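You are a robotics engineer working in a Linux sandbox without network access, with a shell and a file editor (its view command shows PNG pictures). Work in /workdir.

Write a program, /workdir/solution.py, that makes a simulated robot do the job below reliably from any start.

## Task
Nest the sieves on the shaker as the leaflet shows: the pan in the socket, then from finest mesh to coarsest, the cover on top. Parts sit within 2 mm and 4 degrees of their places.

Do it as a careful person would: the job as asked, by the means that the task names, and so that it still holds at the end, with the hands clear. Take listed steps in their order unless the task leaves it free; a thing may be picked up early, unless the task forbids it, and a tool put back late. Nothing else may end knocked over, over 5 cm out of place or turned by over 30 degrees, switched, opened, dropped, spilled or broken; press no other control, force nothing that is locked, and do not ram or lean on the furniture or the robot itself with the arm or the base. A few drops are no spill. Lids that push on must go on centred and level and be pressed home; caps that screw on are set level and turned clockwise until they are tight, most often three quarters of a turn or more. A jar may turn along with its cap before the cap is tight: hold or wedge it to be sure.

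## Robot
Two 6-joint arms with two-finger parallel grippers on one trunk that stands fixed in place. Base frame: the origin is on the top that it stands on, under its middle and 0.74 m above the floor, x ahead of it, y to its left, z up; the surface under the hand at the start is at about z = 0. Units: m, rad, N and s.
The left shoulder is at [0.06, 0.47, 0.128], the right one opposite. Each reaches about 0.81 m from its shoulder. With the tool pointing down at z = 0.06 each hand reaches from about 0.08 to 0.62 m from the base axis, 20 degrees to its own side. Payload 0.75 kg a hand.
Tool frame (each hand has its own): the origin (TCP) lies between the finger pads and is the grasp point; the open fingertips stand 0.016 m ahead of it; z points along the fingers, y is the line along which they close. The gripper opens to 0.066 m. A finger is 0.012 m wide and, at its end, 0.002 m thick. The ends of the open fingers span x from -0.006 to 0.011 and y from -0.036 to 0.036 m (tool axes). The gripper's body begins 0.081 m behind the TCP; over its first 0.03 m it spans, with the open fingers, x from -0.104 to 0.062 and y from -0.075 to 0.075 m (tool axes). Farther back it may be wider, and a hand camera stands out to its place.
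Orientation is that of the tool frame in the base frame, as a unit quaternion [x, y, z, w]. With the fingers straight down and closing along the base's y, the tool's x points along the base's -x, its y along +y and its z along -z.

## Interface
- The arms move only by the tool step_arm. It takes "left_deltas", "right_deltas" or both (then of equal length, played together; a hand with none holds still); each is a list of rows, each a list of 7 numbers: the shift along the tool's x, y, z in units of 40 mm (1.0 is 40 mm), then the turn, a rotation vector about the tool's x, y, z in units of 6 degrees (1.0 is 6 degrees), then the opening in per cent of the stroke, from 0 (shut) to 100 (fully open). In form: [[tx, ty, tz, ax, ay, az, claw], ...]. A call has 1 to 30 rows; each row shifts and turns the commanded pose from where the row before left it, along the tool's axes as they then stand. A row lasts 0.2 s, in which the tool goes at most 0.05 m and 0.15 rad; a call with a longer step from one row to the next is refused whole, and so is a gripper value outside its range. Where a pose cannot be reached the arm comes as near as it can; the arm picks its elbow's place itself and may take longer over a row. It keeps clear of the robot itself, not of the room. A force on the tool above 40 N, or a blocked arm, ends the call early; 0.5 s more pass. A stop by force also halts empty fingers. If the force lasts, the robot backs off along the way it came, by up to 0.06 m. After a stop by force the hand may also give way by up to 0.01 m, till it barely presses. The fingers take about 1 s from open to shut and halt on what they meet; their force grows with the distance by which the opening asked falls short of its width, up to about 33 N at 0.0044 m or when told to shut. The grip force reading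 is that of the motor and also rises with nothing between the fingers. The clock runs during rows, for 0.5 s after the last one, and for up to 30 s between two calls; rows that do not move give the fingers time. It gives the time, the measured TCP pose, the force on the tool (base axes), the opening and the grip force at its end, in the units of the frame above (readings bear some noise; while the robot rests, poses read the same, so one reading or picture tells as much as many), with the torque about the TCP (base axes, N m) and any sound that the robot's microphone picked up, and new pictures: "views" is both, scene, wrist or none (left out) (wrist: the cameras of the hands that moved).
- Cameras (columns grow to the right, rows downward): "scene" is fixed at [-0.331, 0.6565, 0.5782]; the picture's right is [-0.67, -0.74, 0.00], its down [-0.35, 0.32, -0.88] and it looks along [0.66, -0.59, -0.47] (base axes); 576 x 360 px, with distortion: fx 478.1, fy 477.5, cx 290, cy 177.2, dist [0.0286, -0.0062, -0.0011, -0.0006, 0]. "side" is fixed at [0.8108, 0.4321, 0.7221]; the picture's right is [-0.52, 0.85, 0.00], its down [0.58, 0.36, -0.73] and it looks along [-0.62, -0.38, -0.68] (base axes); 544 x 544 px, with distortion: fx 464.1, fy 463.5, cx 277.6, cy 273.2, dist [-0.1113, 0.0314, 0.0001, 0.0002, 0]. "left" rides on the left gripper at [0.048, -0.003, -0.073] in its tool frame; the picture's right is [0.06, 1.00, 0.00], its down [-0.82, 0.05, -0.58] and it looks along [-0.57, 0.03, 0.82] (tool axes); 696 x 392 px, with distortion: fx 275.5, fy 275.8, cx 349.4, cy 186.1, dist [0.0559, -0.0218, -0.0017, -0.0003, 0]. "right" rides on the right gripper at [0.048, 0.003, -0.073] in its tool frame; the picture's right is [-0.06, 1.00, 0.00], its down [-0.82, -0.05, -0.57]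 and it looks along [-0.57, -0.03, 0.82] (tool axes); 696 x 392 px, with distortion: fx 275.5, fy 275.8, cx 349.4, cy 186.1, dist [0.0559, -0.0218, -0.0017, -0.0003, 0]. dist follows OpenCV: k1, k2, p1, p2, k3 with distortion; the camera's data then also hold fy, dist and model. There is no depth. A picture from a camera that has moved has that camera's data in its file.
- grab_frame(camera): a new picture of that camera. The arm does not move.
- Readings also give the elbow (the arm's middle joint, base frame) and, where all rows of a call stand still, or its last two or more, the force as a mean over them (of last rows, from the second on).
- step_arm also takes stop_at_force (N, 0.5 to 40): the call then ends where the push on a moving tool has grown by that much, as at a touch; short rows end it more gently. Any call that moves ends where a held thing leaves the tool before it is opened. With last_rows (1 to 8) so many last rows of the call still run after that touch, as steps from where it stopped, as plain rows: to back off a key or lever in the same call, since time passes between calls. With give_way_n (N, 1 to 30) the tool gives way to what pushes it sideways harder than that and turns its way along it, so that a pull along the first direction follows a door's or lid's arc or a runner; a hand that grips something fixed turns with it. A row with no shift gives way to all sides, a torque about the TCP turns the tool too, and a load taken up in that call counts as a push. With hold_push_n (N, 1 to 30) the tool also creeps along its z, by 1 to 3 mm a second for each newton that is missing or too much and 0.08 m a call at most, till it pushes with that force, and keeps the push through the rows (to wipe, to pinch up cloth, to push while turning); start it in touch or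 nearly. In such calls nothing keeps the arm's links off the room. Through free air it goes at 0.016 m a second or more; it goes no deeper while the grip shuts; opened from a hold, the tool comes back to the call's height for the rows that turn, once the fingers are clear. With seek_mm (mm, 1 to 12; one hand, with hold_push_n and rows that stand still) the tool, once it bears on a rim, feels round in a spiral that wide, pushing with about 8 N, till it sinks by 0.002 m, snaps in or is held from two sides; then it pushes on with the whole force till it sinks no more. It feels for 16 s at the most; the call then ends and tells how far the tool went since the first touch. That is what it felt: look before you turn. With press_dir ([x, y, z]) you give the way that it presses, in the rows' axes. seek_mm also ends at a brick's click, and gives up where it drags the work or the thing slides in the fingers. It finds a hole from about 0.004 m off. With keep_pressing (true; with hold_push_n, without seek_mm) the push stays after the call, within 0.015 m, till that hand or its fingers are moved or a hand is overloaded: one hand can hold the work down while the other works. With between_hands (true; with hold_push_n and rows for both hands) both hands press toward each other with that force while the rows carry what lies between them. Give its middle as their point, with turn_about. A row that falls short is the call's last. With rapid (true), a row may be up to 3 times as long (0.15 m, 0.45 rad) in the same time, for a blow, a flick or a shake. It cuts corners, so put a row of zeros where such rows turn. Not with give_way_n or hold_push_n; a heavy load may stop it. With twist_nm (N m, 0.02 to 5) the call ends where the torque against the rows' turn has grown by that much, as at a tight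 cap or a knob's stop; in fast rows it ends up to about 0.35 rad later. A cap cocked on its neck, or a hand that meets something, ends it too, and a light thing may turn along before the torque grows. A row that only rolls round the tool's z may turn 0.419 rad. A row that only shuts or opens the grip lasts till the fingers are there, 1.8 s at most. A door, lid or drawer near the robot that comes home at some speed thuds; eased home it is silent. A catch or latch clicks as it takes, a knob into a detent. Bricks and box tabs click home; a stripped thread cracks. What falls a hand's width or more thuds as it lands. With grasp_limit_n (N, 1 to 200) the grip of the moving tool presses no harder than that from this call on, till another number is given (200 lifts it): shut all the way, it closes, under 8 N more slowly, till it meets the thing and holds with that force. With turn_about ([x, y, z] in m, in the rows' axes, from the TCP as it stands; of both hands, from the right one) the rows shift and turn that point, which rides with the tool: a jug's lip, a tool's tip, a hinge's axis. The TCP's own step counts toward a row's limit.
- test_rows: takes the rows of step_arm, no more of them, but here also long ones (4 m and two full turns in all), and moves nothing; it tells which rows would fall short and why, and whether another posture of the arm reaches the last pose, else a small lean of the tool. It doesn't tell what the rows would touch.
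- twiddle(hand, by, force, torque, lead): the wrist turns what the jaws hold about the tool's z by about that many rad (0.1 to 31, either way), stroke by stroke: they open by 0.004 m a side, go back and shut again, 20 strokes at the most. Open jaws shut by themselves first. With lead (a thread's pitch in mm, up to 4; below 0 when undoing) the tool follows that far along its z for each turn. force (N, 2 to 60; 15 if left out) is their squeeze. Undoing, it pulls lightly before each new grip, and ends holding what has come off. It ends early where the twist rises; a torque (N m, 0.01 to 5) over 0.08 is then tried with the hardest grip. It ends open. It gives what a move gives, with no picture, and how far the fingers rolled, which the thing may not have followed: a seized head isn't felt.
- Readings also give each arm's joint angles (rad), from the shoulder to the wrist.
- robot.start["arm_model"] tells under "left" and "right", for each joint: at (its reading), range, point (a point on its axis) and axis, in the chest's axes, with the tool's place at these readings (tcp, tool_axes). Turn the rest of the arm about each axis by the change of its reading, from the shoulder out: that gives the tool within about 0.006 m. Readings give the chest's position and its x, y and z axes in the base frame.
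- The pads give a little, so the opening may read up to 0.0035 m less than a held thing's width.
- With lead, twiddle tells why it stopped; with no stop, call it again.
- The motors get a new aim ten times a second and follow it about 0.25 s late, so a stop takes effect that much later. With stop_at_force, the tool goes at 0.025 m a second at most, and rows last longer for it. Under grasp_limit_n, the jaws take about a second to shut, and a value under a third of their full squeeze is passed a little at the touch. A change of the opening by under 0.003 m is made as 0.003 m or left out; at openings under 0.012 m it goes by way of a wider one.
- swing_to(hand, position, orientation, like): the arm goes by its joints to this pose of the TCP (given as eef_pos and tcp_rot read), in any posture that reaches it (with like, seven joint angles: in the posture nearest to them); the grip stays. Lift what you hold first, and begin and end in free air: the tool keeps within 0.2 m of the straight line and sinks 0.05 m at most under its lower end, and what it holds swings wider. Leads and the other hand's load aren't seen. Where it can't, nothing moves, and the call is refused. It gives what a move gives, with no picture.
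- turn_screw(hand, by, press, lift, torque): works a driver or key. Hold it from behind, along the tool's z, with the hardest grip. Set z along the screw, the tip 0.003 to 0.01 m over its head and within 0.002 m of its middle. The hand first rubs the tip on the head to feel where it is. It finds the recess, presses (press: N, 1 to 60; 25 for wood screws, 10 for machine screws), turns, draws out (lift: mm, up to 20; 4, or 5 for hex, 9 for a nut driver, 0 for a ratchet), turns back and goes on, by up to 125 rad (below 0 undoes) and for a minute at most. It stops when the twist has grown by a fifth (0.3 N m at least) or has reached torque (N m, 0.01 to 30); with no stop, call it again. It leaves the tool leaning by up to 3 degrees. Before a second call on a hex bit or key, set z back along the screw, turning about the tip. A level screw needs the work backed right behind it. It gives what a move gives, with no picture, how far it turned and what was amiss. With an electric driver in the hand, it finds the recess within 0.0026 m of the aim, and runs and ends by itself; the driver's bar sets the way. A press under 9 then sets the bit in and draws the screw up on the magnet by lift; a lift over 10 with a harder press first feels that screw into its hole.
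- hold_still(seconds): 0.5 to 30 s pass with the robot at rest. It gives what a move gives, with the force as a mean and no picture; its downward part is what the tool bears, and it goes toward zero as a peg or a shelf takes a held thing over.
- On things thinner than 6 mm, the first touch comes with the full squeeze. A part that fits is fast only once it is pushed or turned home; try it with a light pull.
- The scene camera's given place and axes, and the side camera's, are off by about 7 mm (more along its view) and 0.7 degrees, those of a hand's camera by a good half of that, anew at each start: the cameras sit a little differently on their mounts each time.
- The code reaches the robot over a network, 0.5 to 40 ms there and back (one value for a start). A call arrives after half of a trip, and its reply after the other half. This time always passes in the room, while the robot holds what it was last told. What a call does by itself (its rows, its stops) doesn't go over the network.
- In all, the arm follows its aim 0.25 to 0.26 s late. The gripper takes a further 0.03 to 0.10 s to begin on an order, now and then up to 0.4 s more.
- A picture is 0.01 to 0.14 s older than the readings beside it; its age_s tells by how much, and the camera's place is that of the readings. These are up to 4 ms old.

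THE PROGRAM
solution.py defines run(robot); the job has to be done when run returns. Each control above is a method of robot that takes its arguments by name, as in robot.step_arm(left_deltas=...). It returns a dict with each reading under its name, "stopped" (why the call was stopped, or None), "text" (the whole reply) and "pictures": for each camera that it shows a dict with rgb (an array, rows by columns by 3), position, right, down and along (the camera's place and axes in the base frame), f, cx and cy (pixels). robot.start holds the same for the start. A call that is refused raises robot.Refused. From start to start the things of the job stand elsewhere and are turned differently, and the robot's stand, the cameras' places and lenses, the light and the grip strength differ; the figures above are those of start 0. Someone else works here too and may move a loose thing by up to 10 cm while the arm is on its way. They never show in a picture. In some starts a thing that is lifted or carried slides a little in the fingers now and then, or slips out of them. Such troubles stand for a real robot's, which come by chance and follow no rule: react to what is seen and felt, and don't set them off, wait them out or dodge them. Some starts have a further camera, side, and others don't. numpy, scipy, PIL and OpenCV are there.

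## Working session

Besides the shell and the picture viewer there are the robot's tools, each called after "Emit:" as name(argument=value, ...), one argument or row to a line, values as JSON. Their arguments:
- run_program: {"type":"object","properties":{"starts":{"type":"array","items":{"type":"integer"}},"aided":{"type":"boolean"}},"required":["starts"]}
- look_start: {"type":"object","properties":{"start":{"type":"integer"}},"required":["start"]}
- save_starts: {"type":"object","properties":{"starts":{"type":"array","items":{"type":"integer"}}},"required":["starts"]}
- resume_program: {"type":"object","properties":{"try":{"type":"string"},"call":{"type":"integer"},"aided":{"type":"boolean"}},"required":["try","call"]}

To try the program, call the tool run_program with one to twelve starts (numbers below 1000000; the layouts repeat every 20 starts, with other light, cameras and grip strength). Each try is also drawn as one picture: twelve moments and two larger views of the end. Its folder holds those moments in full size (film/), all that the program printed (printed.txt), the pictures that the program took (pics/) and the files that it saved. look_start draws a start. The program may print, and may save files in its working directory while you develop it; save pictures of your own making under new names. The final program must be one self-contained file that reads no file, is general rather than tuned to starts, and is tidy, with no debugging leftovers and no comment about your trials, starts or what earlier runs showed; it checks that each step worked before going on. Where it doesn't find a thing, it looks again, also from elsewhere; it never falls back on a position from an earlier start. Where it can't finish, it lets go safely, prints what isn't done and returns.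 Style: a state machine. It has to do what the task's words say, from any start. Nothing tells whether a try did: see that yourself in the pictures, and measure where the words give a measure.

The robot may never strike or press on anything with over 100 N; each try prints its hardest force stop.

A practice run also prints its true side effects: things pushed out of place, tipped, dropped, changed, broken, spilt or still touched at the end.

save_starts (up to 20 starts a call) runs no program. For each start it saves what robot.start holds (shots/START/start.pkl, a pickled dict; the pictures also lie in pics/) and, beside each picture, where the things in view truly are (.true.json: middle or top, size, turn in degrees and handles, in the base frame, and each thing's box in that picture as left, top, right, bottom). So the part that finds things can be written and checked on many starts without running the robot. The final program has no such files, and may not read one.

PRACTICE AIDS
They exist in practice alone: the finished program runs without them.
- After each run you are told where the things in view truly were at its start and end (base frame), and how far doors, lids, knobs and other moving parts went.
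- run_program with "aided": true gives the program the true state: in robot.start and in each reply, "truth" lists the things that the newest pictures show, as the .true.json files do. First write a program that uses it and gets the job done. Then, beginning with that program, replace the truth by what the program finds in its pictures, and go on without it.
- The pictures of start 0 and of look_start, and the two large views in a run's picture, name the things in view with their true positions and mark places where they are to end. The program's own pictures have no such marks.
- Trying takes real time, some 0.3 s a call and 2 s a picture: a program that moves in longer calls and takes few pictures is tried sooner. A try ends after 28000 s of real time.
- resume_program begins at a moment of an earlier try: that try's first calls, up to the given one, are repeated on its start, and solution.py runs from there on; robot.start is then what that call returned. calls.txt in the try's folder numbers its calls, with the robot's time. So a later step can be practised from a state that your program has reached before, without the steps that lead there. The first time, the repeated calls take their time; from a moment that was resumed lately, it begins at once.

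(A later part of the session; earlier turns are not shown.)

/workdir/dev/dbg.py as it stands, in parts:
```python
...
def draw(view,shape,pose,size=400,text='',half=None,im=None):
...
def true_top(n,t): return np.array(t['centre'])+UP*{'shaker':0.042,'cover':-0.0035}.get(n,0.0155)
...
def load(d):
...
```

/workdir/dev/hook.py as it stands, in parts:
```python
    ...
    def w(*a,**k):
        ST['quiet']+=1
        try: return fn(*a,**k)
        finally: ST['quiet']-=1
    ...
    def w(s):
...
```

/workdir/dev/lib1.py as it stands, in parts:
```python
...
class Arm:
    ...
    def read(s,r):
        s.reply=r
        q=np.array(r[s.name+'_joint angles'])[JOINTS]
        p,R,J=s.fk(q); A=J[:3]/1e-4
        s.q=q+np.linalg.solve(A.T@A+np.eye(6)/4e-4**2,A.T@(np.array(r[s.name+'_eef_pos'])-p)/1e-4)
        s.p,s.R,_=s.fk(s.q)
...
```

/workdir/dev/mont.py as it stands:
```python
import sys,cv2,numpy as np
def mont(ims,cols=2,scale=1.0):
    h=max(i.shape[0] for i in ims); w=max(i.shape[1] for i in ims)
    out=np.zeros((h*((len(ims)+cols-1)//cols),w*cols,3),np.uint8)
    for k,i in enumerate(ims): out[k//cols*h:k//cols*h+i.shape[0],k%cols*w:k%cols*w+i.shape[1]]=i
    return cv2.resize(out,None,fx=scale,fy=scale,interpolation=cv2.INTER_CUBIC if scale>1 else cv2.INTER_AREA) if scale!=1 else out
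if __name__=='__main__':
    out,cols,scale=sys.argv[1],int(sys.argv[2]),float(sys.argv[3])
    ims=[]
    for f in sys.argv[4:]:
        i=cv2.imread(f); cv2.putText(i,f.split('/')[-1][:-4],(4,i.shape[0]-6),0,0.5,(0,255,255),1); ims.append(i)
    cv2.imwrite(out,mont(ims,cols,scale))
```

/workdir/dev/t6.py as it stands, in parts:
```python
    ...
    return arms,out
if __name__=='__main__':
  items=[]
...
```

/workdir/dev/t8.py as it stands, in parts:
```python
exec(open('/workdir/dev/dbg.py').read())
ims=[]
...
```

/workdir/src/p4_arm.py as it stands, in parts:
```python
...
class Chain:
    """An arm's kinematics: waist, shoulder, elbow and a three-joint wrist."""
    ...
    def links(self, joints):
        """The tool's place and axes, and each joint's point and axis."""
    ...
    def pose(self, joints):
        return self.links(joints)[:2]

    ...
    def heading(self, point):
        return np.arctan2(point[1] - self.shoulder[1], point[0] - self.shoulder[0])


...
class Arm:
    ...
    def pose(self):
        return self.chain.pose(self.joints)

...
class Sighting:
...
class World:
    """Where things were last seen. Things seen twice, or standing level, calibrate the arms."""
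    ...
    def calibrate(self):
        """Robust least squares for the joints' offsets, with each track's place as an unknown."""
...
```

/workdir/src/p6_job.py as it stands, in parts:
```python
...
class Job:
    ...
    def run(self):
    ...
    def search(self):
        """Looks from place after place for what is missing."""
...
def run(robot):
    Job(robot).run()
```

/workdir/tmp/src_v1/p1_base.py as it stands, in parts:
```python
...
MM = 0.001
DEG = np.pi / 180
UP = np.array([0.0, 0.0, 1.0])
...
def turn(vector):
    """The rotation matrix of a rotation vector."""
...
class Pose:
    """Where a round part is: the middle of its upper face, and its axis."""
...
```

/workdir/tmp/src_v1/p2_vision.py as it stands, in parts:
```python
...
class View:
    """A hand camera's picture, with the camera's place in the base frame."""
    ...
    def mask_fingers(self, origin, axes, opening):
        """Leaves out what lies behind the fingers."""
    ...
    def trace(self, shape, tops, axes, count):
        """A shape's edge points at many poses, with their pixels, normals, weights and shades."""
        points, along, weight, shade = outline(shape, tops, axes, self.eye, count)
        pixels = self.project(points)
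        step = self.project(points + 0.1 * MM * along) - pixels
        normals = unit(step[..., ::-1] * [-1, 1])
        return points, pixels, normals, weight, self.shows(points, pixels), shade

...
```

View /workdir/runs/009_start13/film.png

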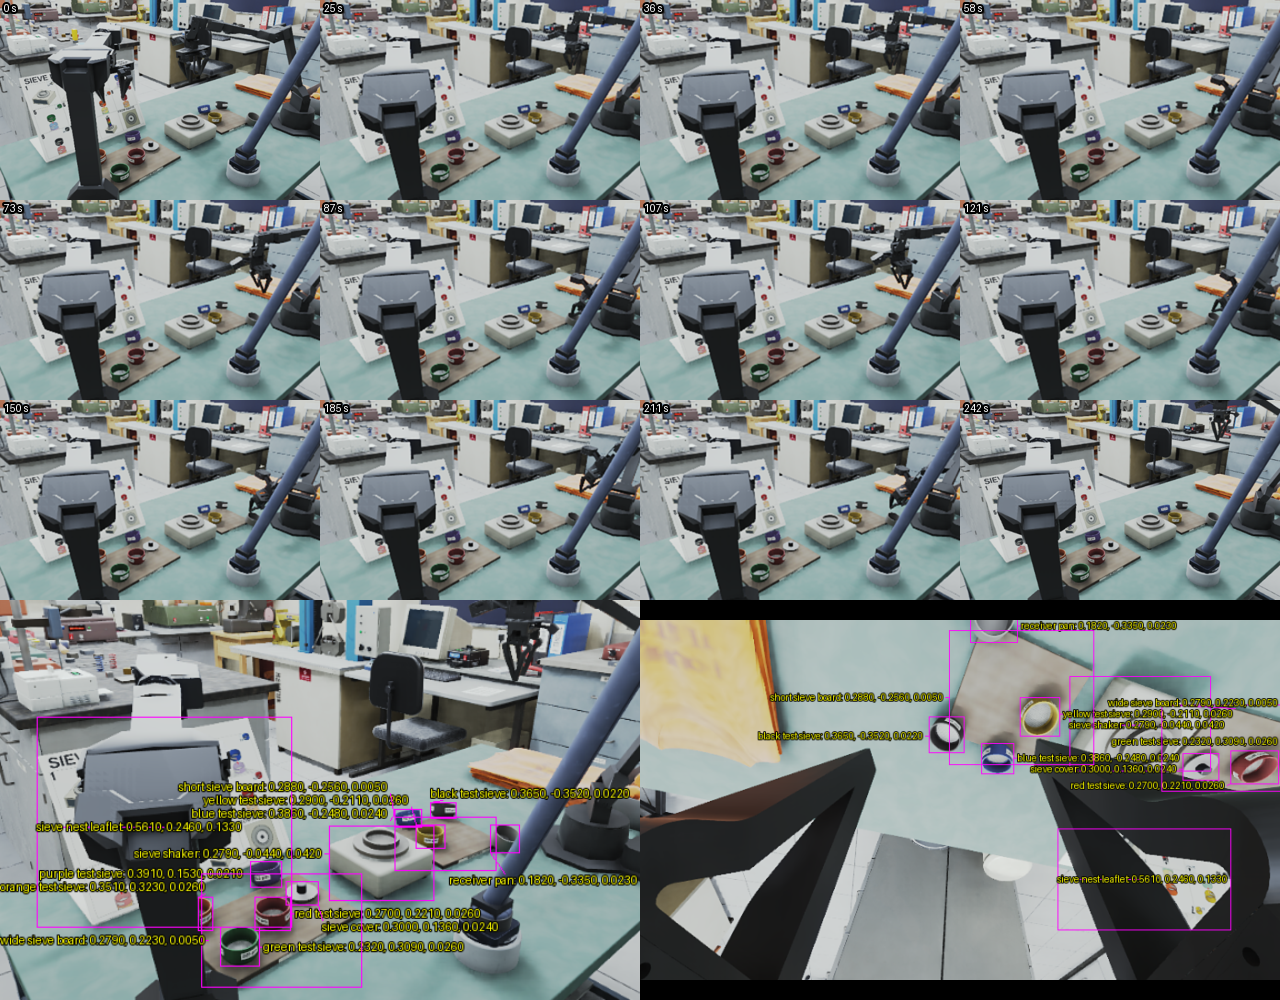

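```bash
cd /workdir && cut -c1-150 runs/009_start13/printed.txt | sed -n 33,62p; python3 - <<'E'
import pickle,numpy as np
exec(open('dev/dbg.py').read())
L=pickle.load(open('runs/009_start13/log.pkl','rb'))
c=Chain(L['start'],'right')
print(c.limits, c.shoulder, c.lengths, c.wrist)
for m in L['moves'][10:24]:
    o,a,p,_=c.links(m['read']); print(m['state'],m['read'],o*1000,'wrist',p[4]*1000,'z',a[:,2],'x',a[:,0])
E
grep -v nudge runs/009_start16/printed.txt | cut -c1-150 | sed -n 33,64p
```

```text
     nudge [ 0.  -0.4 -1.9]  got [0. 0. 0.] lag [-19.  42.  17.   0. -40.   5.] 
     nudge [ 0.  -0.4 -1.9]  got [0. 0. 0.] lag [-22.  49.  21.  -6. -50.  12.] 
     nudge [ 0.  -0.4 -1.9]  got [ 0.  -0.  -0.1] lag [-25.  56.  26. -11. -60.  19.] 
     nudge [ 0.  -0.5 -1.9]  got [0. 0. 0.] lag [-28.  63.  30. -18. -70.  26.] 
     nudge [ 0.  -0.5 -1.9]  got [0. 0. 0.] lag [-31.  70.  34. -24. -80.  33.] 
     nudge [ 0.  -0.5 -1.9]  got [0. 0. 0.] lag [-34.  77.  38. -31. -90.  40.] 
     nudge [ 0.  -0.5 -1.9]  got [0. 0. 0.] lag [ -37.   85.   43.  -38. -101.   48.] 
     nudge [ 0.  -0.5 -1.9]  got [-0.1 -0.1 -0. ] lag [ -40.   93.   47.  -45. -111.   56.] 
     nudge [ 0.1 -0.4 -1.9]  got [0. 0. 0.] lag [ -43.  101.   50.  -53. -122.   65.] 
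     nudge [ 0.1 -0.4 -1.9]  got [0. 0. 0.] lag [ -46.  110.   54.  -61. -132.   74.] 
> withdraw pan right try 1
     nudge [ 0.  0. 48.]  got [-3.9 -2.4 39.6] lag [ -46.   38.   51.  -15. -104.   16.] 
> choose pan right try 1
     travel 1 to [ 173.9 -337.1  153.2] short [-5.9  1.8 23.1]
   scan pic 9 {'yellow': 0.71, 'pan': 0.74} True
   grasp cost 1.1 lean 15 swerve -40 offsets [-0.3 -0.1  0.3 -0.2  1.   0.9]
> reach pan right try 2
     travel 2 to [ 152.2 -335.2   86.8] short [-3.9  4.  27.1]
   fit#3 pic10 PAN m0.72 s0.84 d [-0.2  0.5 -0.6] tilt [-16.8   1.5] tool [22.4 -3.5 79. ]
     nudge [0. 0. 0.] [-1.4  0.8  0.2] got [-1.7 -2.2 -3.1] lag [ -45.   57.   55.   -9. -106.   16.] 
     nudge [ 3.2 -3.6 -9. ]  got [ 5.6 -0.7 -7.4] lag [ -42.   60.   63.  -20. -103.   22.] 
     nudge [-1.2 -5.  -9.3]  got [-1.3 -4.8 -8.6] lag [ -45.   69.   63.  -27. -111.   30.] 
     nudge [ 1.5 -2.6 -9.5]  got [ 1.8 -3.2 -8.4] lag [ -43.   81.   63.  -34. -120.   45.] 
     nudge [ 1.  -1.7 -9.8]  got [ 1.  -1.6 -9.6] lag [ -45.   91.   60.  -45. -125.   55.] 
     nudge [ 1.6 -2.6 -9.4]  got [ 2.6 -3.3 -9.6] lag [ -36.   99.   57.  -55. -122.   71.] 
     nudge [-0.3 -0.5 -4.3]  got [-0.6 -0.7 -4.2] lag [ -37.  106.   55.  -62. -125.   77.] 
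     nudge [ 0.6 -0.3 -1.8]  got [ 0.8  0.2 -0.9] lag [ -42.  108.   57.  -65. -131.   78.] 
     nudge [-0.1 -0.6 -1.3]  got [-0.1 -0.1 -0.1] lag [ -45.  113.   60.  -70. -139.   83.] 
     nudge [-0.1 -0.6 -1.3]  got [0. 0. 0.] lag [ -48.  118.   63.  -76. -146.   88.] 
     nudge [-0.1 -0.6 -1.3]  got [0. 0. 0.] lag [ -52.  122.   67.  -83. -154.   93.] 
[[-3.05 -1.82  0.03 -3.05 -1.83 -3.05]
 [ 3.05  1.22  3.11  3.05  2.2   3.05]] [ 0.06 -0.47  0.13] (np.float64(0.3059222467662481), np.float64(0.29999510576572724)) [-0.  -0.  -0.2]
choose [ 0.87 -0.45  2.27 -0.    1.48 -0.03] [ 177.84 -331.23  153.3 ] wrist [ 198.25 -306.3   350.4 ] z [-0.1  -0.12 -0.99] x [-0.61 -0.77  0.16]
reach [ 1.69 -0.65  2.72 -0.63  1.16  1.78] [ 151.74 -329.79   90.65] wrist [  44.   -341.71  258.39] z [ 0.54  0.06 -0.84] x [-0.82 -0.18 -0.54]
reach [ 1.67 -0.65  2.72 -0.62  1.15  1.75] [ 152.34 -331.39   88.85] wrist [  46.51 -341.45  257.92] z [ 0.53  0.05 -0.85] x [-0.83 -0.2  -0.53]
reach [ 1.63 -0.61  2.73 -0.64  1.09  1.74] [ 156.54 -326.29   81.35] wrist [  51.61 -337.79  250.89] z [ 0.53  0.06 -0.85] x [-0.83 -0.19 -0.53]
reach [ 1.6  -0.59  2.76 -0.66  1.04  1.75] [ 160.44 -327.99   72.45] wrist [  55.47 -339.11  241.99] z [ 0.53  0.06 -0.85] x [-0.83 -0.19 -0.53]
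reach [ 1.59 -0.57  2.77 -0.67  1.01  1.77] [ 162.24 -328.99   66.55] wrist [  56.95 -340.15  235.89] z [ 0.53  0.06 -0.85] x [-0.83 -0.19 -0.53]
reach [ 1.59 -0.56  2.78 -0.68  0.99  1.78] [ 162.94 -328.49   64.15] wrist [  57.65 -339.65  233.49] z [ 0.53  0.06 -0.85] x [-0.83 -0.19 -0.53]
reach [ 1.59 -0.56  2.78 -0.68  0.99  1.78] [ 162.95 -328.69   63.55] wrist [  57.65 -339.85  232.89] z [ 0.53  0.06 -0.85] x [-0.83 -0.19 -0.53]
reach [ 1.59 -0.56  2.78 -0.68  0.99  1.78] [ 162.95 -328.69   63.55] wrist [  57.65 -339.85  232.89] z [ 0.53  0.06 -0.85] x [-0.83 -0.19 -0.53]
reach [ 1.59 -0.56  2.78 -0.68  0.99  1.78] [ 162.95 -328.69   63.55] wrist [  57.65 -339.85  232.89] z [ 0.53  0.06 -0.85] x [-0.83 -0.19 -0.53]
reach [ 1.59 -0.56  2.78 -0.68  0.99  1.78] [ 162.95 -328.69   63.55] wrist [  57.65 -339.85  232.89] z [ 0.53  0.06 -0.85] x [-0.83 -0.19 -0.53]
reach [ 1.59 -0.56  2.78 -0.68  0.99  1.78] [ 162.95 -328.69   63.45] wrist [  57.65 -339.85  232.79] z [ 0.53  0.06 -0.85] x [-0.83 -0.19 -0.53]
reach [ 1.59 -0.56  2.78 -0.68  0.99  1.78] [ 162.95 -328.69   63.45] wrist [  57.65 -339.85  232.79] z [ 0.53  0.06 -0.85] x [-0.83 -0.19 -0.53]
reach [ 1.59 -0.56  2.78 -0.68  0.99  1.78] [ 162.95 -328.69   63.45] wrist [  57.65 -339.85  232.79] z [ 0.53  0.06 -0.85] x [-0.83 -0.19 -0.53]
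> inspect pan right try 2
     travel 1 to [235.7 -47.1 187.6] short [-1.1 -1.8 -7.2]
   fit#5 pic11 PAN m0.37 s1.00 d [-0.4 -3.2 -2.3] tilt [1.2 0.1] tool [-10.5   2.   82.6]
   fit#6 pic11 PAN m0.39 s1.00 d [-3.8 -5.   3.8] tilt [-10.3  -4.7] tool [-5.3  4.6 71.2]
   fit#7 pic11 SOCKET m0.74 s1.00 d [ 0.5 -0.4 -0.1] tilt [0.1 0.4] tool [-16.4   2.1  98.5]
> choose pan right try 3
   grasp cost 0.7 lean 15 swerve 41 offsets [-1.  -0.2  0.3  1.8  1.9  0.6]
> search pan right try 3
     travel 1 to [ 173.4 -269.5  245.3] short [ 0.7  3.2 -4.5]
   scan pic 12 {'yellow': 0.87, 'black': 0.84, 'blue': 0.82, 'orange': 0.84, 'pan': 0.89, 'cover': 0.73} True
> choose pan right try 4
     travel 1 to [  98.2 -292.4  155.6] short [ 1.9  1.4 -3.2]
   scan pic 13 {'yellow': 0.85, 'pan': 0.89, 'black': 0.83} True
   grasp cost 0.6 lean 15 swerve 73 offsets [-0.9 -0.2  0.3  1.9  2.   0.5]
> reach pan right try 5
     travel 1 to [  96.  -294.4   94.2] short [-0.4 -1.1 -2.5]
   fit#8 pic14 PAN m0.81 s0.96 d [ 0.5 -0.3 -0.5] tilt [-0.5 -0.2] tool [ 7.7 -1.9 52.4]
   fit#9 pic15 PAN m0.78 s0.96 d [-0.2 -0.1  0.3] tilt [-0.3 -0.1] tool [ 7.5  0.2 22.9]
> grip pan right try 5
   fit#10 pic16 PAN m0.64 s0.83 d [1.1 0.7 0. ] tilt [0.6 0.9] tool [ 2.2 -0.5  2. ]
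   opening 0.0552
> carry pan right try 5
     travel 2 to [289.2 -85.  139.1] short [-3.8 -5.3 -7.1]
   fit#11 pic17 PAN m0.64 s0.83 d [-0.   0.1 -0.1] tilt [0.7 1. ] tool [ 2.1 -0.4  2.2]
   fit#12 pic17 SOCKET m0.68 s0.38 d [-0.7 -0.3  0.2] tilt [-0.5  0.2] tool [11.3 69.7 57. ]
> set_down pan right try 6
     travel 1 to [  93.4 -289.2   87.1] short [-0.3 -1.8 -2.3]
   fit#13 pic18 PAN m0.82 s0.96 d [ 0.4 -0.4 -0.3] tilt [-0.5 -0.3] tool [ 8.9 -4.  58.5]
> inspect pan right try 6
     travel 1 to [235.1 -47.4 188.2] short [-2.2 -1.1 -6.5]
   fit#14 pic19 PAN m0.36 s1.00 d [-1.  -2.5 -2.5] tilt [ 1.3 -0.4] tool [-10.6   1.1  83.1]
   fit#15 pic19 PAN m0.38 s1.00 d [-1.1 -2.9 -9.2] tilt [-0.5 -6.6] tool [-10.4   1.   83.9]
```

```bash
cd /workdir && cat > dev/fits.py <<'E'
# usage: fits.py run cols size fit#...   (whole picture with the fit drawn if size==0)
import sys,os
exec(open('/workdir/dev/dbg.py').read())
def pics(run): return [f for f in sorted(glob.glob(run+'/pics/*.png'),key=lambda f:int(os.path.basename(f).split('_')[0])) if not os.path.basename(f).startswith('000')]
def mkview(run,f):
    v=View(dict(f['meta'],rgb=cv2.imread(pics(run)[f['n']-1])[...,::-1])); v.eye,v.axes=f['eye'],f['axes']; v.mask_fingers(*f['mask']); v.tool=f['mask'][:2]
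    v.screens=[(a,Pose(*b)) for a,b in f.get('screens',[])]; return v
if __name__=='__main__':
    cols,size=int(sys.argv[1]),int(sys.argv[2]); ims=[]
    for a in sys.argv[3:]:
        if a.startswith('runs'): run=a; L=pickle.load(open(run+'/log.pkl','rb')); continue
        f=L['fits'][int(a)]; v=mkview(run,f); sh=globals()[f['shape']]; P=Pose(*f['fit']); txt='%s #%s %s m%.2f s%.2f'%(run.split('_')[-1],a,f['state'],f['match'],f['shown'])
        if size: ims.append(draw(v,sh,P,size,txt))
        else:
            im=(255*(v.image[...,::-1].clip(0,255)/255)**0.75).astype(np.uint8).copy(); pts,pix,nor,w,s,_=v.trace(sh,P.top[None],P.axis[None],48)
            for p,x,y in zip(pix[0],w[0],s[0]):
                if x>0 and y: cv2.circle(im,(int(p[0]*8),int(p[1]*8)),8,(255,0,255),-1,cv2.LINE_AA,3)
            cv2.putText(im,txt,(3,386),0,0.5,(0,255,255),1); ims.append(im)
    cv2.imwrite('/workdir/tmp/a.png',mont(ims,cols))
E
grep -n -B12 -A8 'retry pan' runs/009_start1/printed.txt | cut -c1-160; python3 dev/fits.py 2 0 runs/009_start16 12 runs/008_start2 6 runs/009_start1 7 9
```

```text
69-     nudge [ 0.1  0.2 -2.3]  got [ 0.4  0.  -0.4] lag [  2.  39.   7.   4. -14. -13.] err [ 0.3 -0.2  4.7]
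70-     nudge [-0.2  0.2 -2.1]  got [ 0.7  0.1 -0.6] lag [  3.  40.   8.   3. -12. -12.] err [ 1.  -0.2  4.1]
71-     nudge [-0.9  0.2 -1.7]  got [ 0.3  0.1 -0.5] lag [  3.  40.  11.   5. -11. -16.] err [ 1.3 -0.1  3.6]
72-     nudge [-1.2  0.1  0. ]  got [ 0.1 -0.2 -0.3] lag [  4.  38.  12.   4.  -5. -13.] err [ 1.4 -0.2  3.3]
73-     nudge [-1.3  0.3  0. ]  got [0. 0. 0.] lag [  4.  34.  18.   4.  -7. -12.] err [ 1.4 -0.2  3.3]
74-     nudge [-1.3  0.3  0. ]  got [ 0.   0.  -0.1] lag [  5.  32.  20.   4.  -2. -11.] err [ 1.4 -0.2  3.2]
75-     nudge [-1.3  0.2  0. ]  got [-0.1  0.1 -0. ] lag [ 5. 30. 20.  3.  4. -9.] err [ 1.3 -0.2  3.2]
76-     nudge [-1.2  0.2  0. ]  got [-1.  -0.1 -1.5] lag [  5.  28.  18.   7.  10. -11.] err [ 0.4 -0.3  1.7]
77-     nudge [-0.2  0.3  0. ]  got [ 0.   0.2 -0.3] lag [ 6. 27. 17.  3. 12. -7.] err [ 0.4 -0.1  1.4]
78-   fit#9 pic13 PAN m0.31 s0.79 d [-0.8 -1.6 -0.3] tilt [-2.1 -5.8] tool [ 3.3 -0.2  1.9]
79-   fit#10 pic13 PAN m0.60 s0.75 d [-2.8 -4.6  4.2] tilt [-4.  -8.1] tool [ 4.3 -0.1 -3.7]
80-   truth pan ([300, -50, 92], 9) on ([301, -48, 42], 0)
81:> retry pan right try 1
82-     nudge [ 0.  0. 38.]  got [-5.5  0.   9.4] lag [  5. -21.   1.   3.  15.  -6.] 
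83-     nudge [ 0.   0.  28.6]  got [-5.1  1.8 21.8] lag [  1. -23. -14.   1.   6.  -1.] 
84-> carry pan right try 2
85-     travel 2 to [360.2 -92.2 134.3] short [-2.2  0.8  6. ]
86-   fit#11 pic14 PAN m0.24 s0.79 d [ 1.2  0.2 -1. ] tilt [ -6.3 -10. ] tool [ 3.8 -0.9 -2.5]
87-   fit#12 pic14 PAN m0.52 s0.83 d [-1.9 -2.9 -2.6] tilt [-12.7 -17.3] tool [ 8.4 -0.4 -2.4]
88-   fit#13 pic14 SOCKET m0.53 s0.58 d [-0.   0.2 -0.2] tilt [-0.2  0.3] tool [21.6 67.  54.3]
89-> align pan right try 2
```

View /workdir/tmp/a.png

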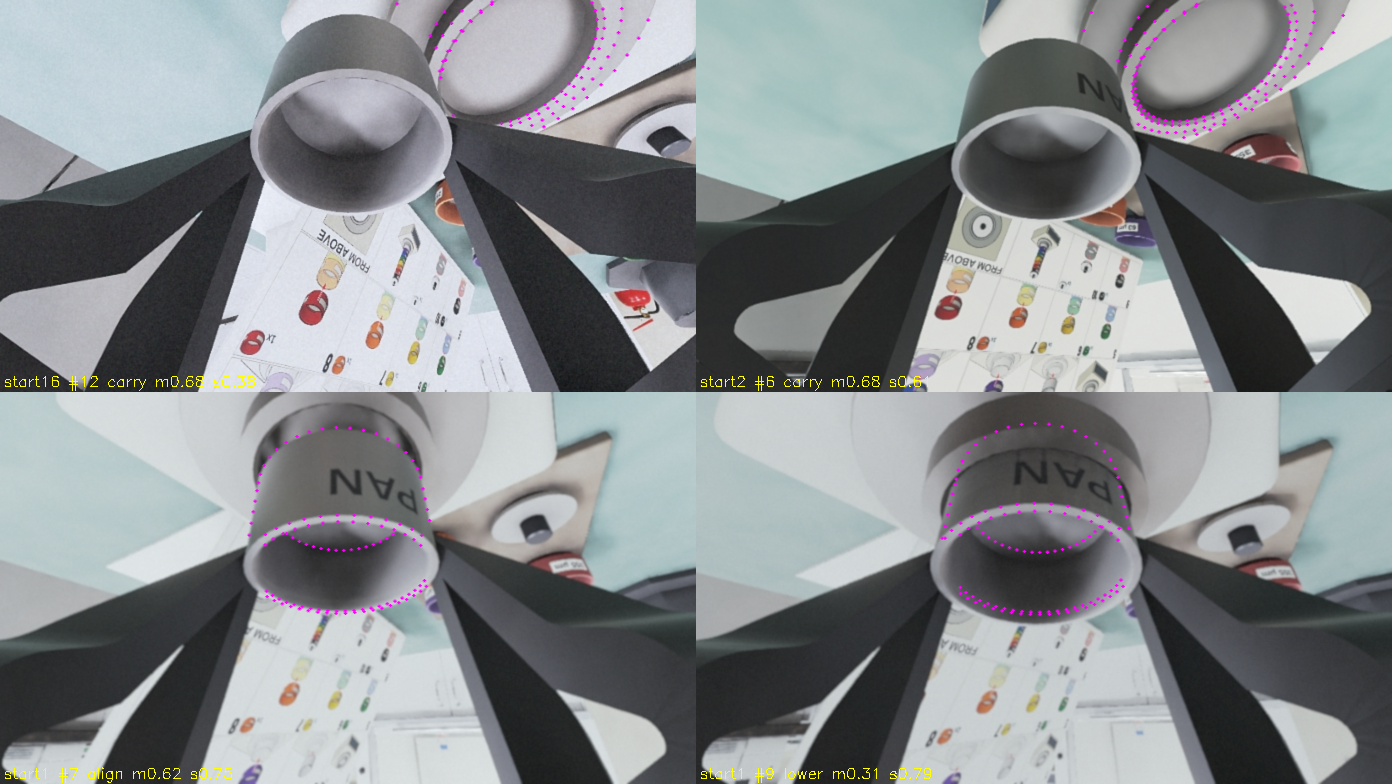

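```bash
cd /workdir && sed -n 42,70p runs/009_start1/printed.txt | cut -c1-160;  sed -n 88,125p runs/009_start1/printed.txt | cut -c1-160 | grep -v 'nudge.*] $'; python3 dev/fits.py 3 460 runs/009_start1 1 6 8 13 15 5
```

```text
   opening 0.0563
> carry pan right try 1
     travel 1 to [356.8 -96.8 140.1] short [-0.9 -3.6  3.5]
   fit#5 pic11 PAN m0.60 s0.75 d [-0.1 -0.1 -0. ] tilt [-0.3  0.1] tool [ 1.5 -0.2  2.8]
   fit#6 pic11 SOCKET m0.47 s0.61 d [-0.4  0.9  0.1] tilt [-0.2  0.3] tool [21.4 71.6 57.7]
> align pan right try 1
     nudge [ 6.3 71.7  0. ] [0.1 0.2 8.7] got [ 9.1 72.1  0.2] lag [ -2.  12.  -5.   7.  -3. -10.] 
     nudge [-2.9  0.  -6. ]  got [ 0.5  0.5 -2.1] lag [ -3.   7.  13.   8. -13. -13.] 
     nudge [-3.4 -0.5 -6. ]  got [-4.   0.1 -9. ] lag [ -3.   4.  10.   7. -12. -13.] 
     nudge [ 0.6 -0.6 -4. ]  got [ 0.6 -0.2 -1.7] lag [ -3.   9.   9.   4. -10.  -8.] 
     nudge [ 0.  -0.4 -3. ]  got [-0.7 -0.2 -1.6] lag [ -4.  14.   7.   6. -11. -11.] 
     nudge [ 0.7 -0.2 -2.2]  got [ 1.   0.  -2.9] lag [ -5.  11.   9.   5. -12. -10.] 
     nudge [-0.3 -0.3 -1.2]  got [-0.3 -0.1 -1. ] lag [ -5.  12.   7.   7. -10. -12.] 
   fit#7 pic12 PAN m0.62 s0.75 d [-0.1 -0.2  0.2] tilt [-0.1 -0.2] tool [ 1.6 -0.2  2.5]
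   fit#8 pic12 SOCKET m0.58 s0.40 d [0.7 0.2 0. ] tilt [0.  0.1] tool [18.5 -0.9 38.8]
   truth pan ([300, -48, 108], 0) on ([301, -48, 42], 0)
> lower pan right try 1
     nudge [ 0.8 -0.6 -3. ]  got [ 1.  -0.8 -3.1] lag [-4. 13.  4.  5. -5. -8.] err [ 0.2 -0.2 18. ]
     nudge [-0.2  0.2 -2.2]  got [-0.9 -0.5 -2. ] lag [-3. 15.  2.  4. -5. -6.] err [-0.6 -0.7 16. ]
     nudge [ 0.7  0.7 -1.2]  got [ 0.2  0.1 -2.3] lag [-2. 14.  0.  5. -5. -7.] err [-0.5 -0.6 13.7]
     nudge [ 0.5  0.6 -3. ]  got [ 1.7  0.1 -1.5] lag [ 0. 14.  5.  2. -7. -2.] err [ 1.2 -0.5 12.2]
     nudge [-1.2  0.5 -3. ]  got [-0.3  0.1 -0.6] lag [  1.  15.  12.   3. -13.  -3.] err [ 1.  -0.4 11.6]
     nudge [-1.1  0.5 -3. ]  got [-1.6  0.4 -3.5] lag [  1.  15.  10.   1. -13.  -1.] err [-0.6 -0.   8.1]
     nudge [ 0.7  0.  -3. ]  got [ 0.5 -0.  -0.4] lag [  1.  22.   8.   4. -11.  -5.] err [-0.1 -0.1  7.7]
     nudge [ 0.1  0.1 -3. ]  got [ 0.1  0.1 -0.5] lag [  1.  27.   9.   5. -15. -10.] err [-0.   0.   7.1]
     nudge [ 0.1  0.  -3. ]  got [-0.1 -0.2 -2. ] lag [  1.  30.   7.   4. -13. -11.] err [-0.1 -0.1  5.1]
     nudge [ 0.2  0.2 -2.3]  got [ 0.1 -0.1 -0. ] lag [  1.  35.   8.   6. -17. -12.] err [-0.1 -0.2  5.1]
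     nudge [ 0.1  0.2 -2.3]  got [ 0.4  0.  -0.4] lag [  2.  39.   7.   4. -14. -13.] err [ 0.3 -0.2  4.7]
     nudge [-0.2  0.2 -2.1]  got [ 0.7  0.1 -0.6] lag [  3.  40.   8.   3. -12. -12.] err [ 1.  -0.2  4.1]
   fit#13 pic14 SOCKET m0.53 s0.58 d [-0.   0.2 -0.2] tilt [-0.2  0.3] tool [21.6 67.  54.3]
> align pan right try 2
   fit#14 pic15 PAN m0.64 s0.83 d [-0.1 -0.   0.2] tilt [-0.2  0.4] tool [ 8.5 -0.3 -2.6]
   fit#15 pic15 SOCKET m0.48 s0.34 d [ 0.5 -0.7  0.1] tilt [0.1 0.1] tool [ 7.4 -0.8 36.6]
   truth pan ([300, -47, 106], 0) on ([301, -48, 42], 0)
> lower pan right try 2
     nudge [-0.1 -1.1 -3. ]  got [-0.6 -0.7 -3.2] lag [ 0.  5.  6. -1. -4. -4.] err [-0.5  0.4 17.1]
     nudge [ 0.6 -0.4 -1.7]  got [ 0.6 -0.  -0.2] lag [-0.  8.  6. -2. -4. -4.] err [ 0.   0.4 16.8]
     nudge [-0.  -0.4 -1.6]  got [-0.4 -0.1 -1.9] lag [-1.  9.  3. -2. -2. -5.] err [-0.4  0.3 14.9]
     nudge [ 0.4 -0.3 -1.2]  got [ 0.4 -0.7  0.2] lag [ 0. 12.  3. -3. -2. -2.] err [ 0.  -0.4 15.1]
     nudge [-0.   0.4 -1.2]  got [ 0.8  0.1 -1.1] lag [ 1.  9.  8. -3. -5. -1.] err [ 0.8 -0.3 14. ]
     nudge [-0.8  0.3  0. ]  got [-0.9  0.  -1.4] lag [ 1.  7.  7. -2. -4. -1.] err [-0.2 -0.3 12.6]
     nudge [ 0.2  0.3 -3. ]  got [-0.1  0.  -2.7] lag [ 2.  9.  5. -2. -4. -0.] err [-0.3 -0.3  9.9]
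     nudge [ 0.3  0.3 -3. ]  got [ 0.5  0.2 -1.7] lag [ 3. 10.  8. -4. -7. -1.] err [ 0.2 -0.1  8.2]
     nudge [-0.2  0.1 -3. ]  got [-0.1  0.1 -2.1] lag [ 2. 11.  8. -3. -7.  0.] err [ 0.1 -0.   6.1]
     nudge [-0.1  0.  -2.8]  got [-0.6  0.1 -3.3] lag [ 2. 13.  4. -3. -4. -2.] err [-0.5  0.1  2.8]
     nudge [ 0.5 -0.1 -1.2]  got [-0.   0.  -0.2] lag [ 2. 16.  2. -3. -6. -2.] err [-0.5  0.1  2.6]
     nudge [ 1.  -0.2 -1.2]  got [-0.   0.  -0.1] lag [ 2. 21. -2. -3. -6. -0.] err [-0.5  0.1  2.5]
     nudge [ 1.2 -0.2 -1.2]  got [ 0.6 -0.   0. ] lag [ 1. 24. -3. -3. -8.  2.] err [0.1 0.1 2.5]
     nudge [-0.1 -0.1 -1.2]  got [ 0. -0.  0.] lag [  0.  24.   1.  -1. -13.   1.] err [0.1 0.1 2.5]
     nudge [-0.1 -0.1 -1.2]  got [0. 0. 0.] lag [  0.  24.   4.  -1. -17.   0.] err [0.1 0.1 2.5]
     nudge [-0.1 -0.1 -1.2]  got [0. 0. 0.] lag [ -0.  25.   6.  -1. -20.   0.] err [0.1 0.1 2.5]
   fit#16 pic16 PAN m0.56 s0.83 d [-0. -0. -0.] tilt [-0.2  0.3] tool [ 8.5 -0.3 -2.6]
   truth pan ([301, -48, 88], 0) on ([301, -48, 42], 0)
> release pan right try 2
   fit#17 pic17 PAN m0.72 s1.00 d [ 0.8 -1.1  1.4] tilt [-0.2 -0. ] tool [ 8.2  0.6 62.8]
```

View /workdir/tmp/a.png

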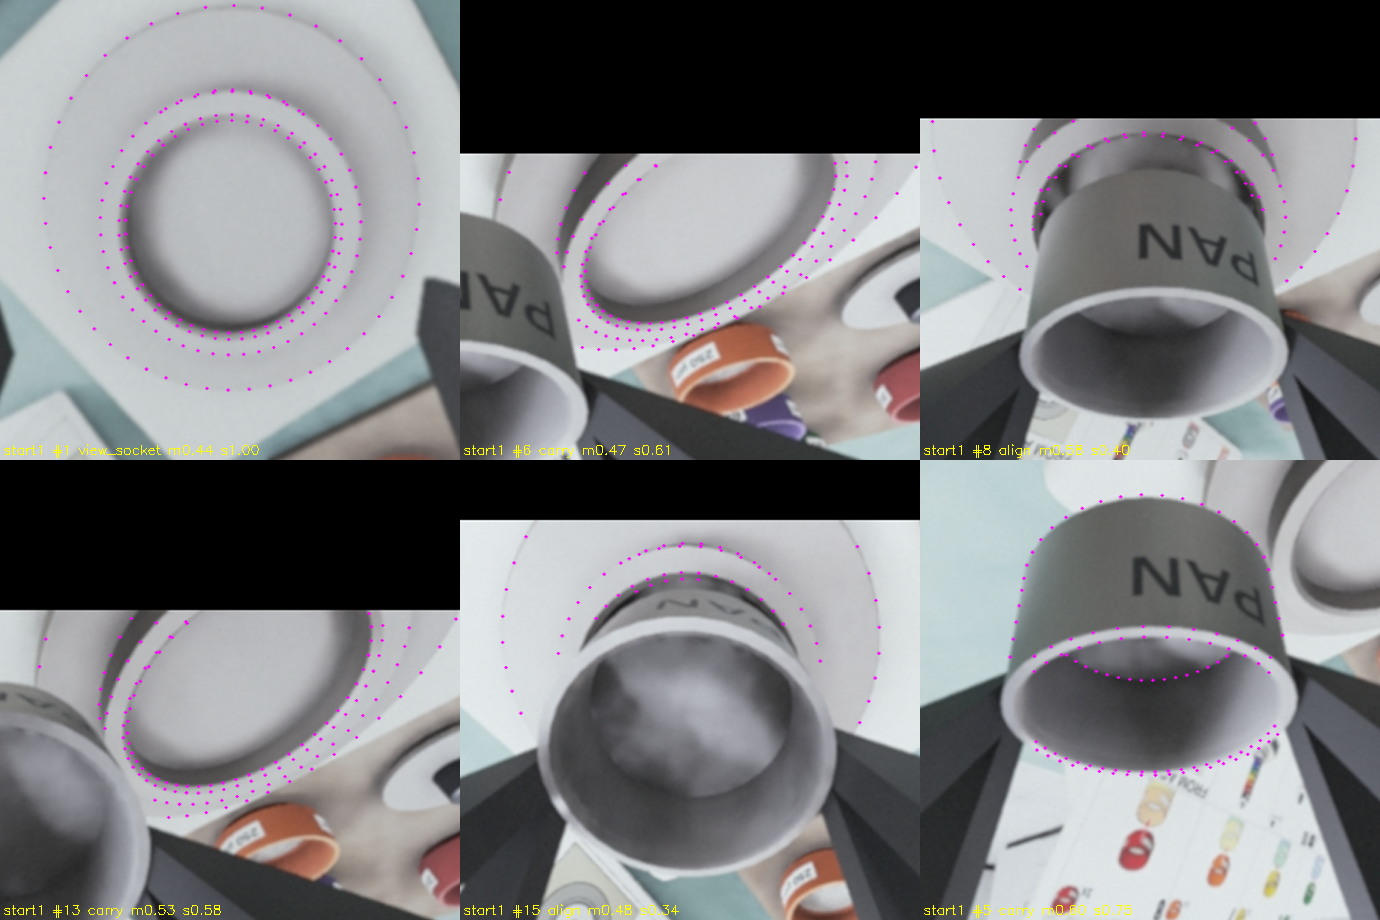

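```bash
cd /workdir && cat > dev/an2.py <<'E'
import sys,re,numpy as np
np.set_printoptions(precision=1,suppress=True,linewidth=200)
for run in sys.argv[1:]:
    import os
    T=open(run+('/debug.txt' if os.path.exists(run+'/debug.txt') else '/printed.txt')).read().split('\n'); print(run); sock=None
    for i,l in enumerate(T):
        if l.startswith('> lower'): name,arm=l.split()[2:4]; n=0
        if 'err [' in l: err=l[l.index('err'):]; n+=1
        if l.startswith('> release'): rel=i
        m=re.search(r"truth \w+ \(\[(.*?)\], \d+\) on \(\[(.*?)\]",l)
        if m:
            a,b=(np.array(eval(x)) for x in m.groups())
            if 'truth pan' in l: sock=b
        if 'astray' in l:
            f=[x for x in T[rel:i] if 'fit#' in x][0]
            print('  %-7s%s n%2d %-22s after %-18s est %-18s true %s'%(name,arm[0],n,err,f[f.index(' d ')+3:f.index(' tilt')],l[l.index('['):l.index(']')+1],(a-sock)[:2] if sock is not None else ''))
E
python3 dev/an2.py runs/009_start{1,3,6,18}; grep -hE '^> (withdraw|retry|lost|recover|search|inspect|set_down)|ended' runs/009_start{3,6,18}/printed.txt
```

```text
runs/009_start1
  pan    r n16 err [0.1 0.1 2.5]      after [ 0.8 -1.1  1.4]   est [ 0.7 -0.6 20. ]   true [0 0]
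  purple l n15 err [ 0.3  0.1 -0.7]   after [-0.4  0.5  0.2]   est [-0.2  0.7 44.7]   true [0 0]
  blue   r n 9 err [-0.2 -0.2  1. ]   after [ 0.1 -0.6  0.3]   est [ 0.2 -0.2 68.3]   true [0 0]
runs/009_start3
  pan    r n32 err [ 0.5  0.1 -2.1]   after [ 1.1 -1.3  1. ]   est [ 1.  -1.1 20. ]   true [ 1 -1]
  purple l n 8 err [-0.  -0.2  1.4]   after [-0.7  0.9 -0. ]   est [-0.3  0.5 44. ]   true [0 0]
  blue   r n11 err [ 0.3 -0.1 -1.6]   after [ 0.3 -0.4 -0.2]   est [-0.  -0.5 68.2]   true [0 0]
  green  l n12 err [ 0.2  0.2 -0.9]   after [ 0.1  0.3 -0.5]   est [-0.2  0.  91.8]   true [1 0]
  yellow r n15 err [-0.2 -0.3 -0.1]   after [0.7 0.3 0.7]      est [  0.8   0.3 116.5] true [1 0]
  orange r n14 err [-0.2 -0.3 -0. ]   after [0.9 0.5 0.2]      est [  1.4   0.8 140.3] true [2 1]
  red    r n29 err [ 0.1 -0.1  1.4]   after [-0.1 -0.4  0.2]   est [  1.2   0.8 164.3] true [2 1]
  black  r n 5 err [-0.1 -0.1  1.3]   after [-0.5 -0.2  0.1]   est [  0.5   0.4 188. ] true [1 0]
  cover  r n 9 err [-0.2 -0.1  0.8]   after [-0.1  0.2 -0.5]   est [  0.4   0.1 190.9] true [0 0]
runs/009_start6
  pan    r n 8 err [ 0.2 -0.2  1.4]   after [ 0.6 -0.4  1.2]   est [ 0.4 -0.4 20.2]   true [0 1]
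  purple l n13 err [-0.2 -0.1 -0.3]   after [-0.3 -0.  -0.3]   est [-0.3  0.7 44.3]   true [0 1]
  blue   r n12 err [ 0.  -0.1 -1.8]   after [-0.6  0.1 -0.1]   est [-0.3 -0.1 68.4]   true [0 1]
  green  l n20 err [ 0.2  0.2 -0.3]   after [ 0.7  0.7 -0.6]   est [ 0.3  1.1 92. ]   true [1 1]
  yellow r n 7 err [-0.2  0.2  1.1]   after [-1.1 -0.5  0.3]   est [ -0.6  -0.4 116.3] true [0 1]
  orange l n13 err [ 0.2  0.1 -1.3]   after [ 0.2  1.4 -0.1]   est [  0.1   1.9 140.3] true [1 2]
  red    l n18 err [-0.1  0.3  0.4]   after [-0.6  2.  -0.8]   est [ -0.4   3.5 163.8] true [1 2]
  black  r n 4 err [-0.  -0.2  1.6]   after [-0.1 -1.1  0.2]   est [  0.3  -0.2 188.4] true [1 1]
  cover  r n15 err [ 0.1 -0.2 -0.8]   after [-0.   1.  -0.8]   est [  0.9   0.2 191.3] true [1 1]
runs/009_start18
  pan    r n10 err [-0.1  0.3  1.4]   after [ 0.5 -1.3  0.9]   est [ 0.1 -1.3 20.2]   true [ 0 -1]
  purple l n 7 err [-0.1 -0.2  0.6]   after [-0.5  1.  -0.4]   est [-0.8  1.4 43.9]   true [0 0]
  blue   r n18 err [-0.2  0.1 -1. ]   after [-0.  -1.6  0.5]   est [-0.8 -1.7 68.5]   true [-1 -1]
  green  l n 8 err [0.1 0.2 1.6]      after [0.9 0.9 0.1]      est [-0.6  0.2 91.8]   true [0 0]
  yellow r n 9 err [-0.1  0.3  1.1]   after [-0.4 -0.8  0.3]   est [ -0.4  -1.2 116.2] true [-1 -1]
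  orange l n27 err [ 0.2 -0.2 -1.2]   after [ 0.5  0.9 -0.2]   est [ -1.    0.5 139.9] true [0 0]
  red    l n 4 err [ 0.   0.1 -1.2]   after [0.2 1.3 0.1]      est [ -0.7   1.7 164. ] true [0 1]
  black  r n26 err [-0.2  0.2  0.2]   after [-0.2 -0.5 -0.2]   est [  0.3   0.2 187.8] true [0 1]
  cover  l n20 err [ 0.1 -0.1  0. ]   after [ 0.4  0.5 -0.1]   est [ -0.9   1.1 190.9] true [0 1]
> retry pan right try 1
> withdraw blue right try 1
> retry green left try 1
> retry pan right try 1
> withdraw yellow right try 1
```

```bash
cd /workdir && cat > dev/an3.py <<'E'
import sys
exec(open('/workdir/dev/dbg.py').read())
np.set_printoptions(precision=1,suppress=True,linewidth=200,formatter={'float':lambda x:'%5.1f'%x})
class A: pass
def arms_of(L):
    out={}
    for h in('left','right'):
        a=A(); a.name=h; a.chain=Chain(L['start'],h); a.offsets=np.zeros(6)
        o,R=np.array(L['start'][h+'_eef_pos']),Rotation.from_quat(L['start'][h+'_tcp_rot']).as_matrix()
        a.mount=(R.T@(np.array(L['start']['pictures'][h]['position'])-o),); out[h]=a
    return out
def world_of(L,upto=None):
    arms=arms_of(L); w=World(list(arms.values()))
    for s in L['sight'][:upto]:
        x=Sighting(s['name'],arms[s['arm']],s['read'],Pose(*s['seen']),s['track'],s['upright']); x.info=s; w.sightings.append(x); w.latest[x.name]=x
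    for _ in range(3): w.calibrate()
    return w
def truth_top(L,s):
    n='shaker' if s.name=='socket' else s.name
    t=L['truth'][s.info['n']-1].get(n)
    return None if t is None else true_top(n,t) if n!='cover' else np.array(t['centre'])-0.0035*UP
if __name__=='__main__':
  for run in sys.argv[1:]:
    L=pickle.load(open(run+'/log.pkl','rb')); w=world_of(L); print(run,[a.offsets/DEG for a in w.arms])
    for h in('left','right'):
        for s in w.sightings:
            t=truth_top(L,s)
            if s.arm.name==h and t is not None and t[2]>0.07:
                H=turn(UP*s.arm.chain.heading(t)).T
                print('  ',h[0],'%-7s %-11s'%(s.name,s.info['state']),H@(s.pose.top-t)/MM,'tilt',(H@s.pose.axis)[:2]/DEG)
E
python3 dev/an3.py runs/009_start{6,18}
```

```text
runs/009_start6 [array([  0.0,  -0.2,  -0.4,   0.6,   0.4,  -5.6]), array([ -0.3,  -0.0,  -0.6,  -0.7,   2.5,  -1.4])]
   l socket  survey      [  2.6  -3.4   0.1] tilt [  0.1  -0.2]
   l socket  view_socket [  0.1  -2.6   1.0] tilt [  0.5   0.1]
   l pan     carry       [  1.5  -2.6   2.6] tilt [  0.0   0.2]
   l purple  release     [  0.8  -3.0   1.9] tilt [  0.3   0.4]
   l blue    carry       [  0.7  -3.1   2.5] tilt [  0.1  -0.1]
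   l green   release     [ -0.3  -3.2   1.7] tilt [  0.4   0.3]
   l yellow  carry       [  0.6  -2.8   2.5] tilt [  0.1   0.1]
   l orange  release     [ -0.2  -3.5   2.3] tilt [  0.4   0.3]
   l orange  carry       [  0.3  -3.4   2.5] tilt [  0.2   0.1]
   l red     release     [ -1.6  -3.3   1.8] tilt [  0.6   0.2]
   r socket  view_socket [ -2.3   1.6   0.5] tilt [  0.3   0.3]
   r socket  carry       [ -1.2   1.9   1.2] tilt [ -0.1   0.5]
   r socket  carry       [ -1.5   1.9   1.4] tilt [ -0.0   0.5]
   r pan     release     [ -3.0   1.0   1.8] tilt [ -0.0   0.3]
   r purple  carry       [ -2.8   0.8   2.4] tilt [  0.3   0.4]
   r blue    release     [ -3.1   1.5   2.2] tilt [  0.6   0.1]
   r green   carry       [ -2.9   1.6   1.9] tilt [  0.1   0.4]
   r yellow  release     [ -3.4   1.6   2.2] tilt [  0.0   0.1]
   r red     carry       [ -3.1   1.7   2.2] tilt [  0.6   0.3]
   r black   release     [ -3.3   1.8   2.3] tilt [  0.9  -0.0]
   r black   carry       [ -3.6   1.0   2.9] tilt [  0.7   0.5]
   r cover   release     [ -2.7   1.5   2.2] tilt [  0.3  -0.0]
runs/009_start18 [array([  0.5,   0.1,  -0.7,   0.5,  -0.5,   1.1]), array([  0.9,   0.4,  -0.2,  -3.4,   0.9,  -0.4])]
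   l socket  survey      [  4.4  -1.7  -1.1] tilt [ -0.0  -0.5]
   l socket  view_socket [  2.6  -1.2  -0.6] tilt [  0.9  -0.2]
   l pan     carry       [  1.7  -1.2   0.6] tilt [ -0.1  -0.4]
   l purple  release     [  1.4  -1.7   0.1] tilt [  0.3  -0.0]
   l blue    carry       [  2.2  -1.7   0.0] tilt [ -0.0  -0.3]
   l green   release     [  2.2  -1.9   0.0] tilt [ -0.0  -0.2]
   l yellow  carry       [  1.8  -1.7   0.5] tilt [  0.1  -0.3]
   l orange  release     [  1.7  -2.2   0.2] tilt [  0.1  -0.2]
   l orange  carry       [  1.9  -2.1   0.1] tilt [  0.1  -0.2]
   l red     release     [  1.7  -1.8   0.2] tilt [  0.1  -0.3]
   l black   carry       [  2.4  -2.8   0.2] tilt [  0.1  -0.3]
   l cover   release     [  2.0  -2.3   0.2] tilt [  0.1  -0.1]
   r socket  view_socket [ -3.0  -0.6  -1.6] tilt [  0.2  -0.4]
   r socket  carry       [ -2.1   0.3  -0.1] tilt [ -0.2  -0.0]
   r pan     release     [ -2.5   0.1   0.4] tilt [ -0.1  -0.2]
   r purple  carry       [ -3.0   0.4   0.4] tilt [  0.0  -0.1]
   r blue    release     [ -3.3  -0.6   0.8] tilt [  0.3  -0.3]
   r green   carry       [ -3.2  -0.5   0.2] tilt [ -0.1  -0.3]
   r yellow  release     [ -2.8  -0.9   0.5] tilt [  0.0  -0.4]
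   r red     carry       [ -3.0  -1.0   0.2] tilt [  0.0  -0.3]
   r black   release     [ -3.5  -1.1   0.0] tilt [ -0.1  -0.2]
```

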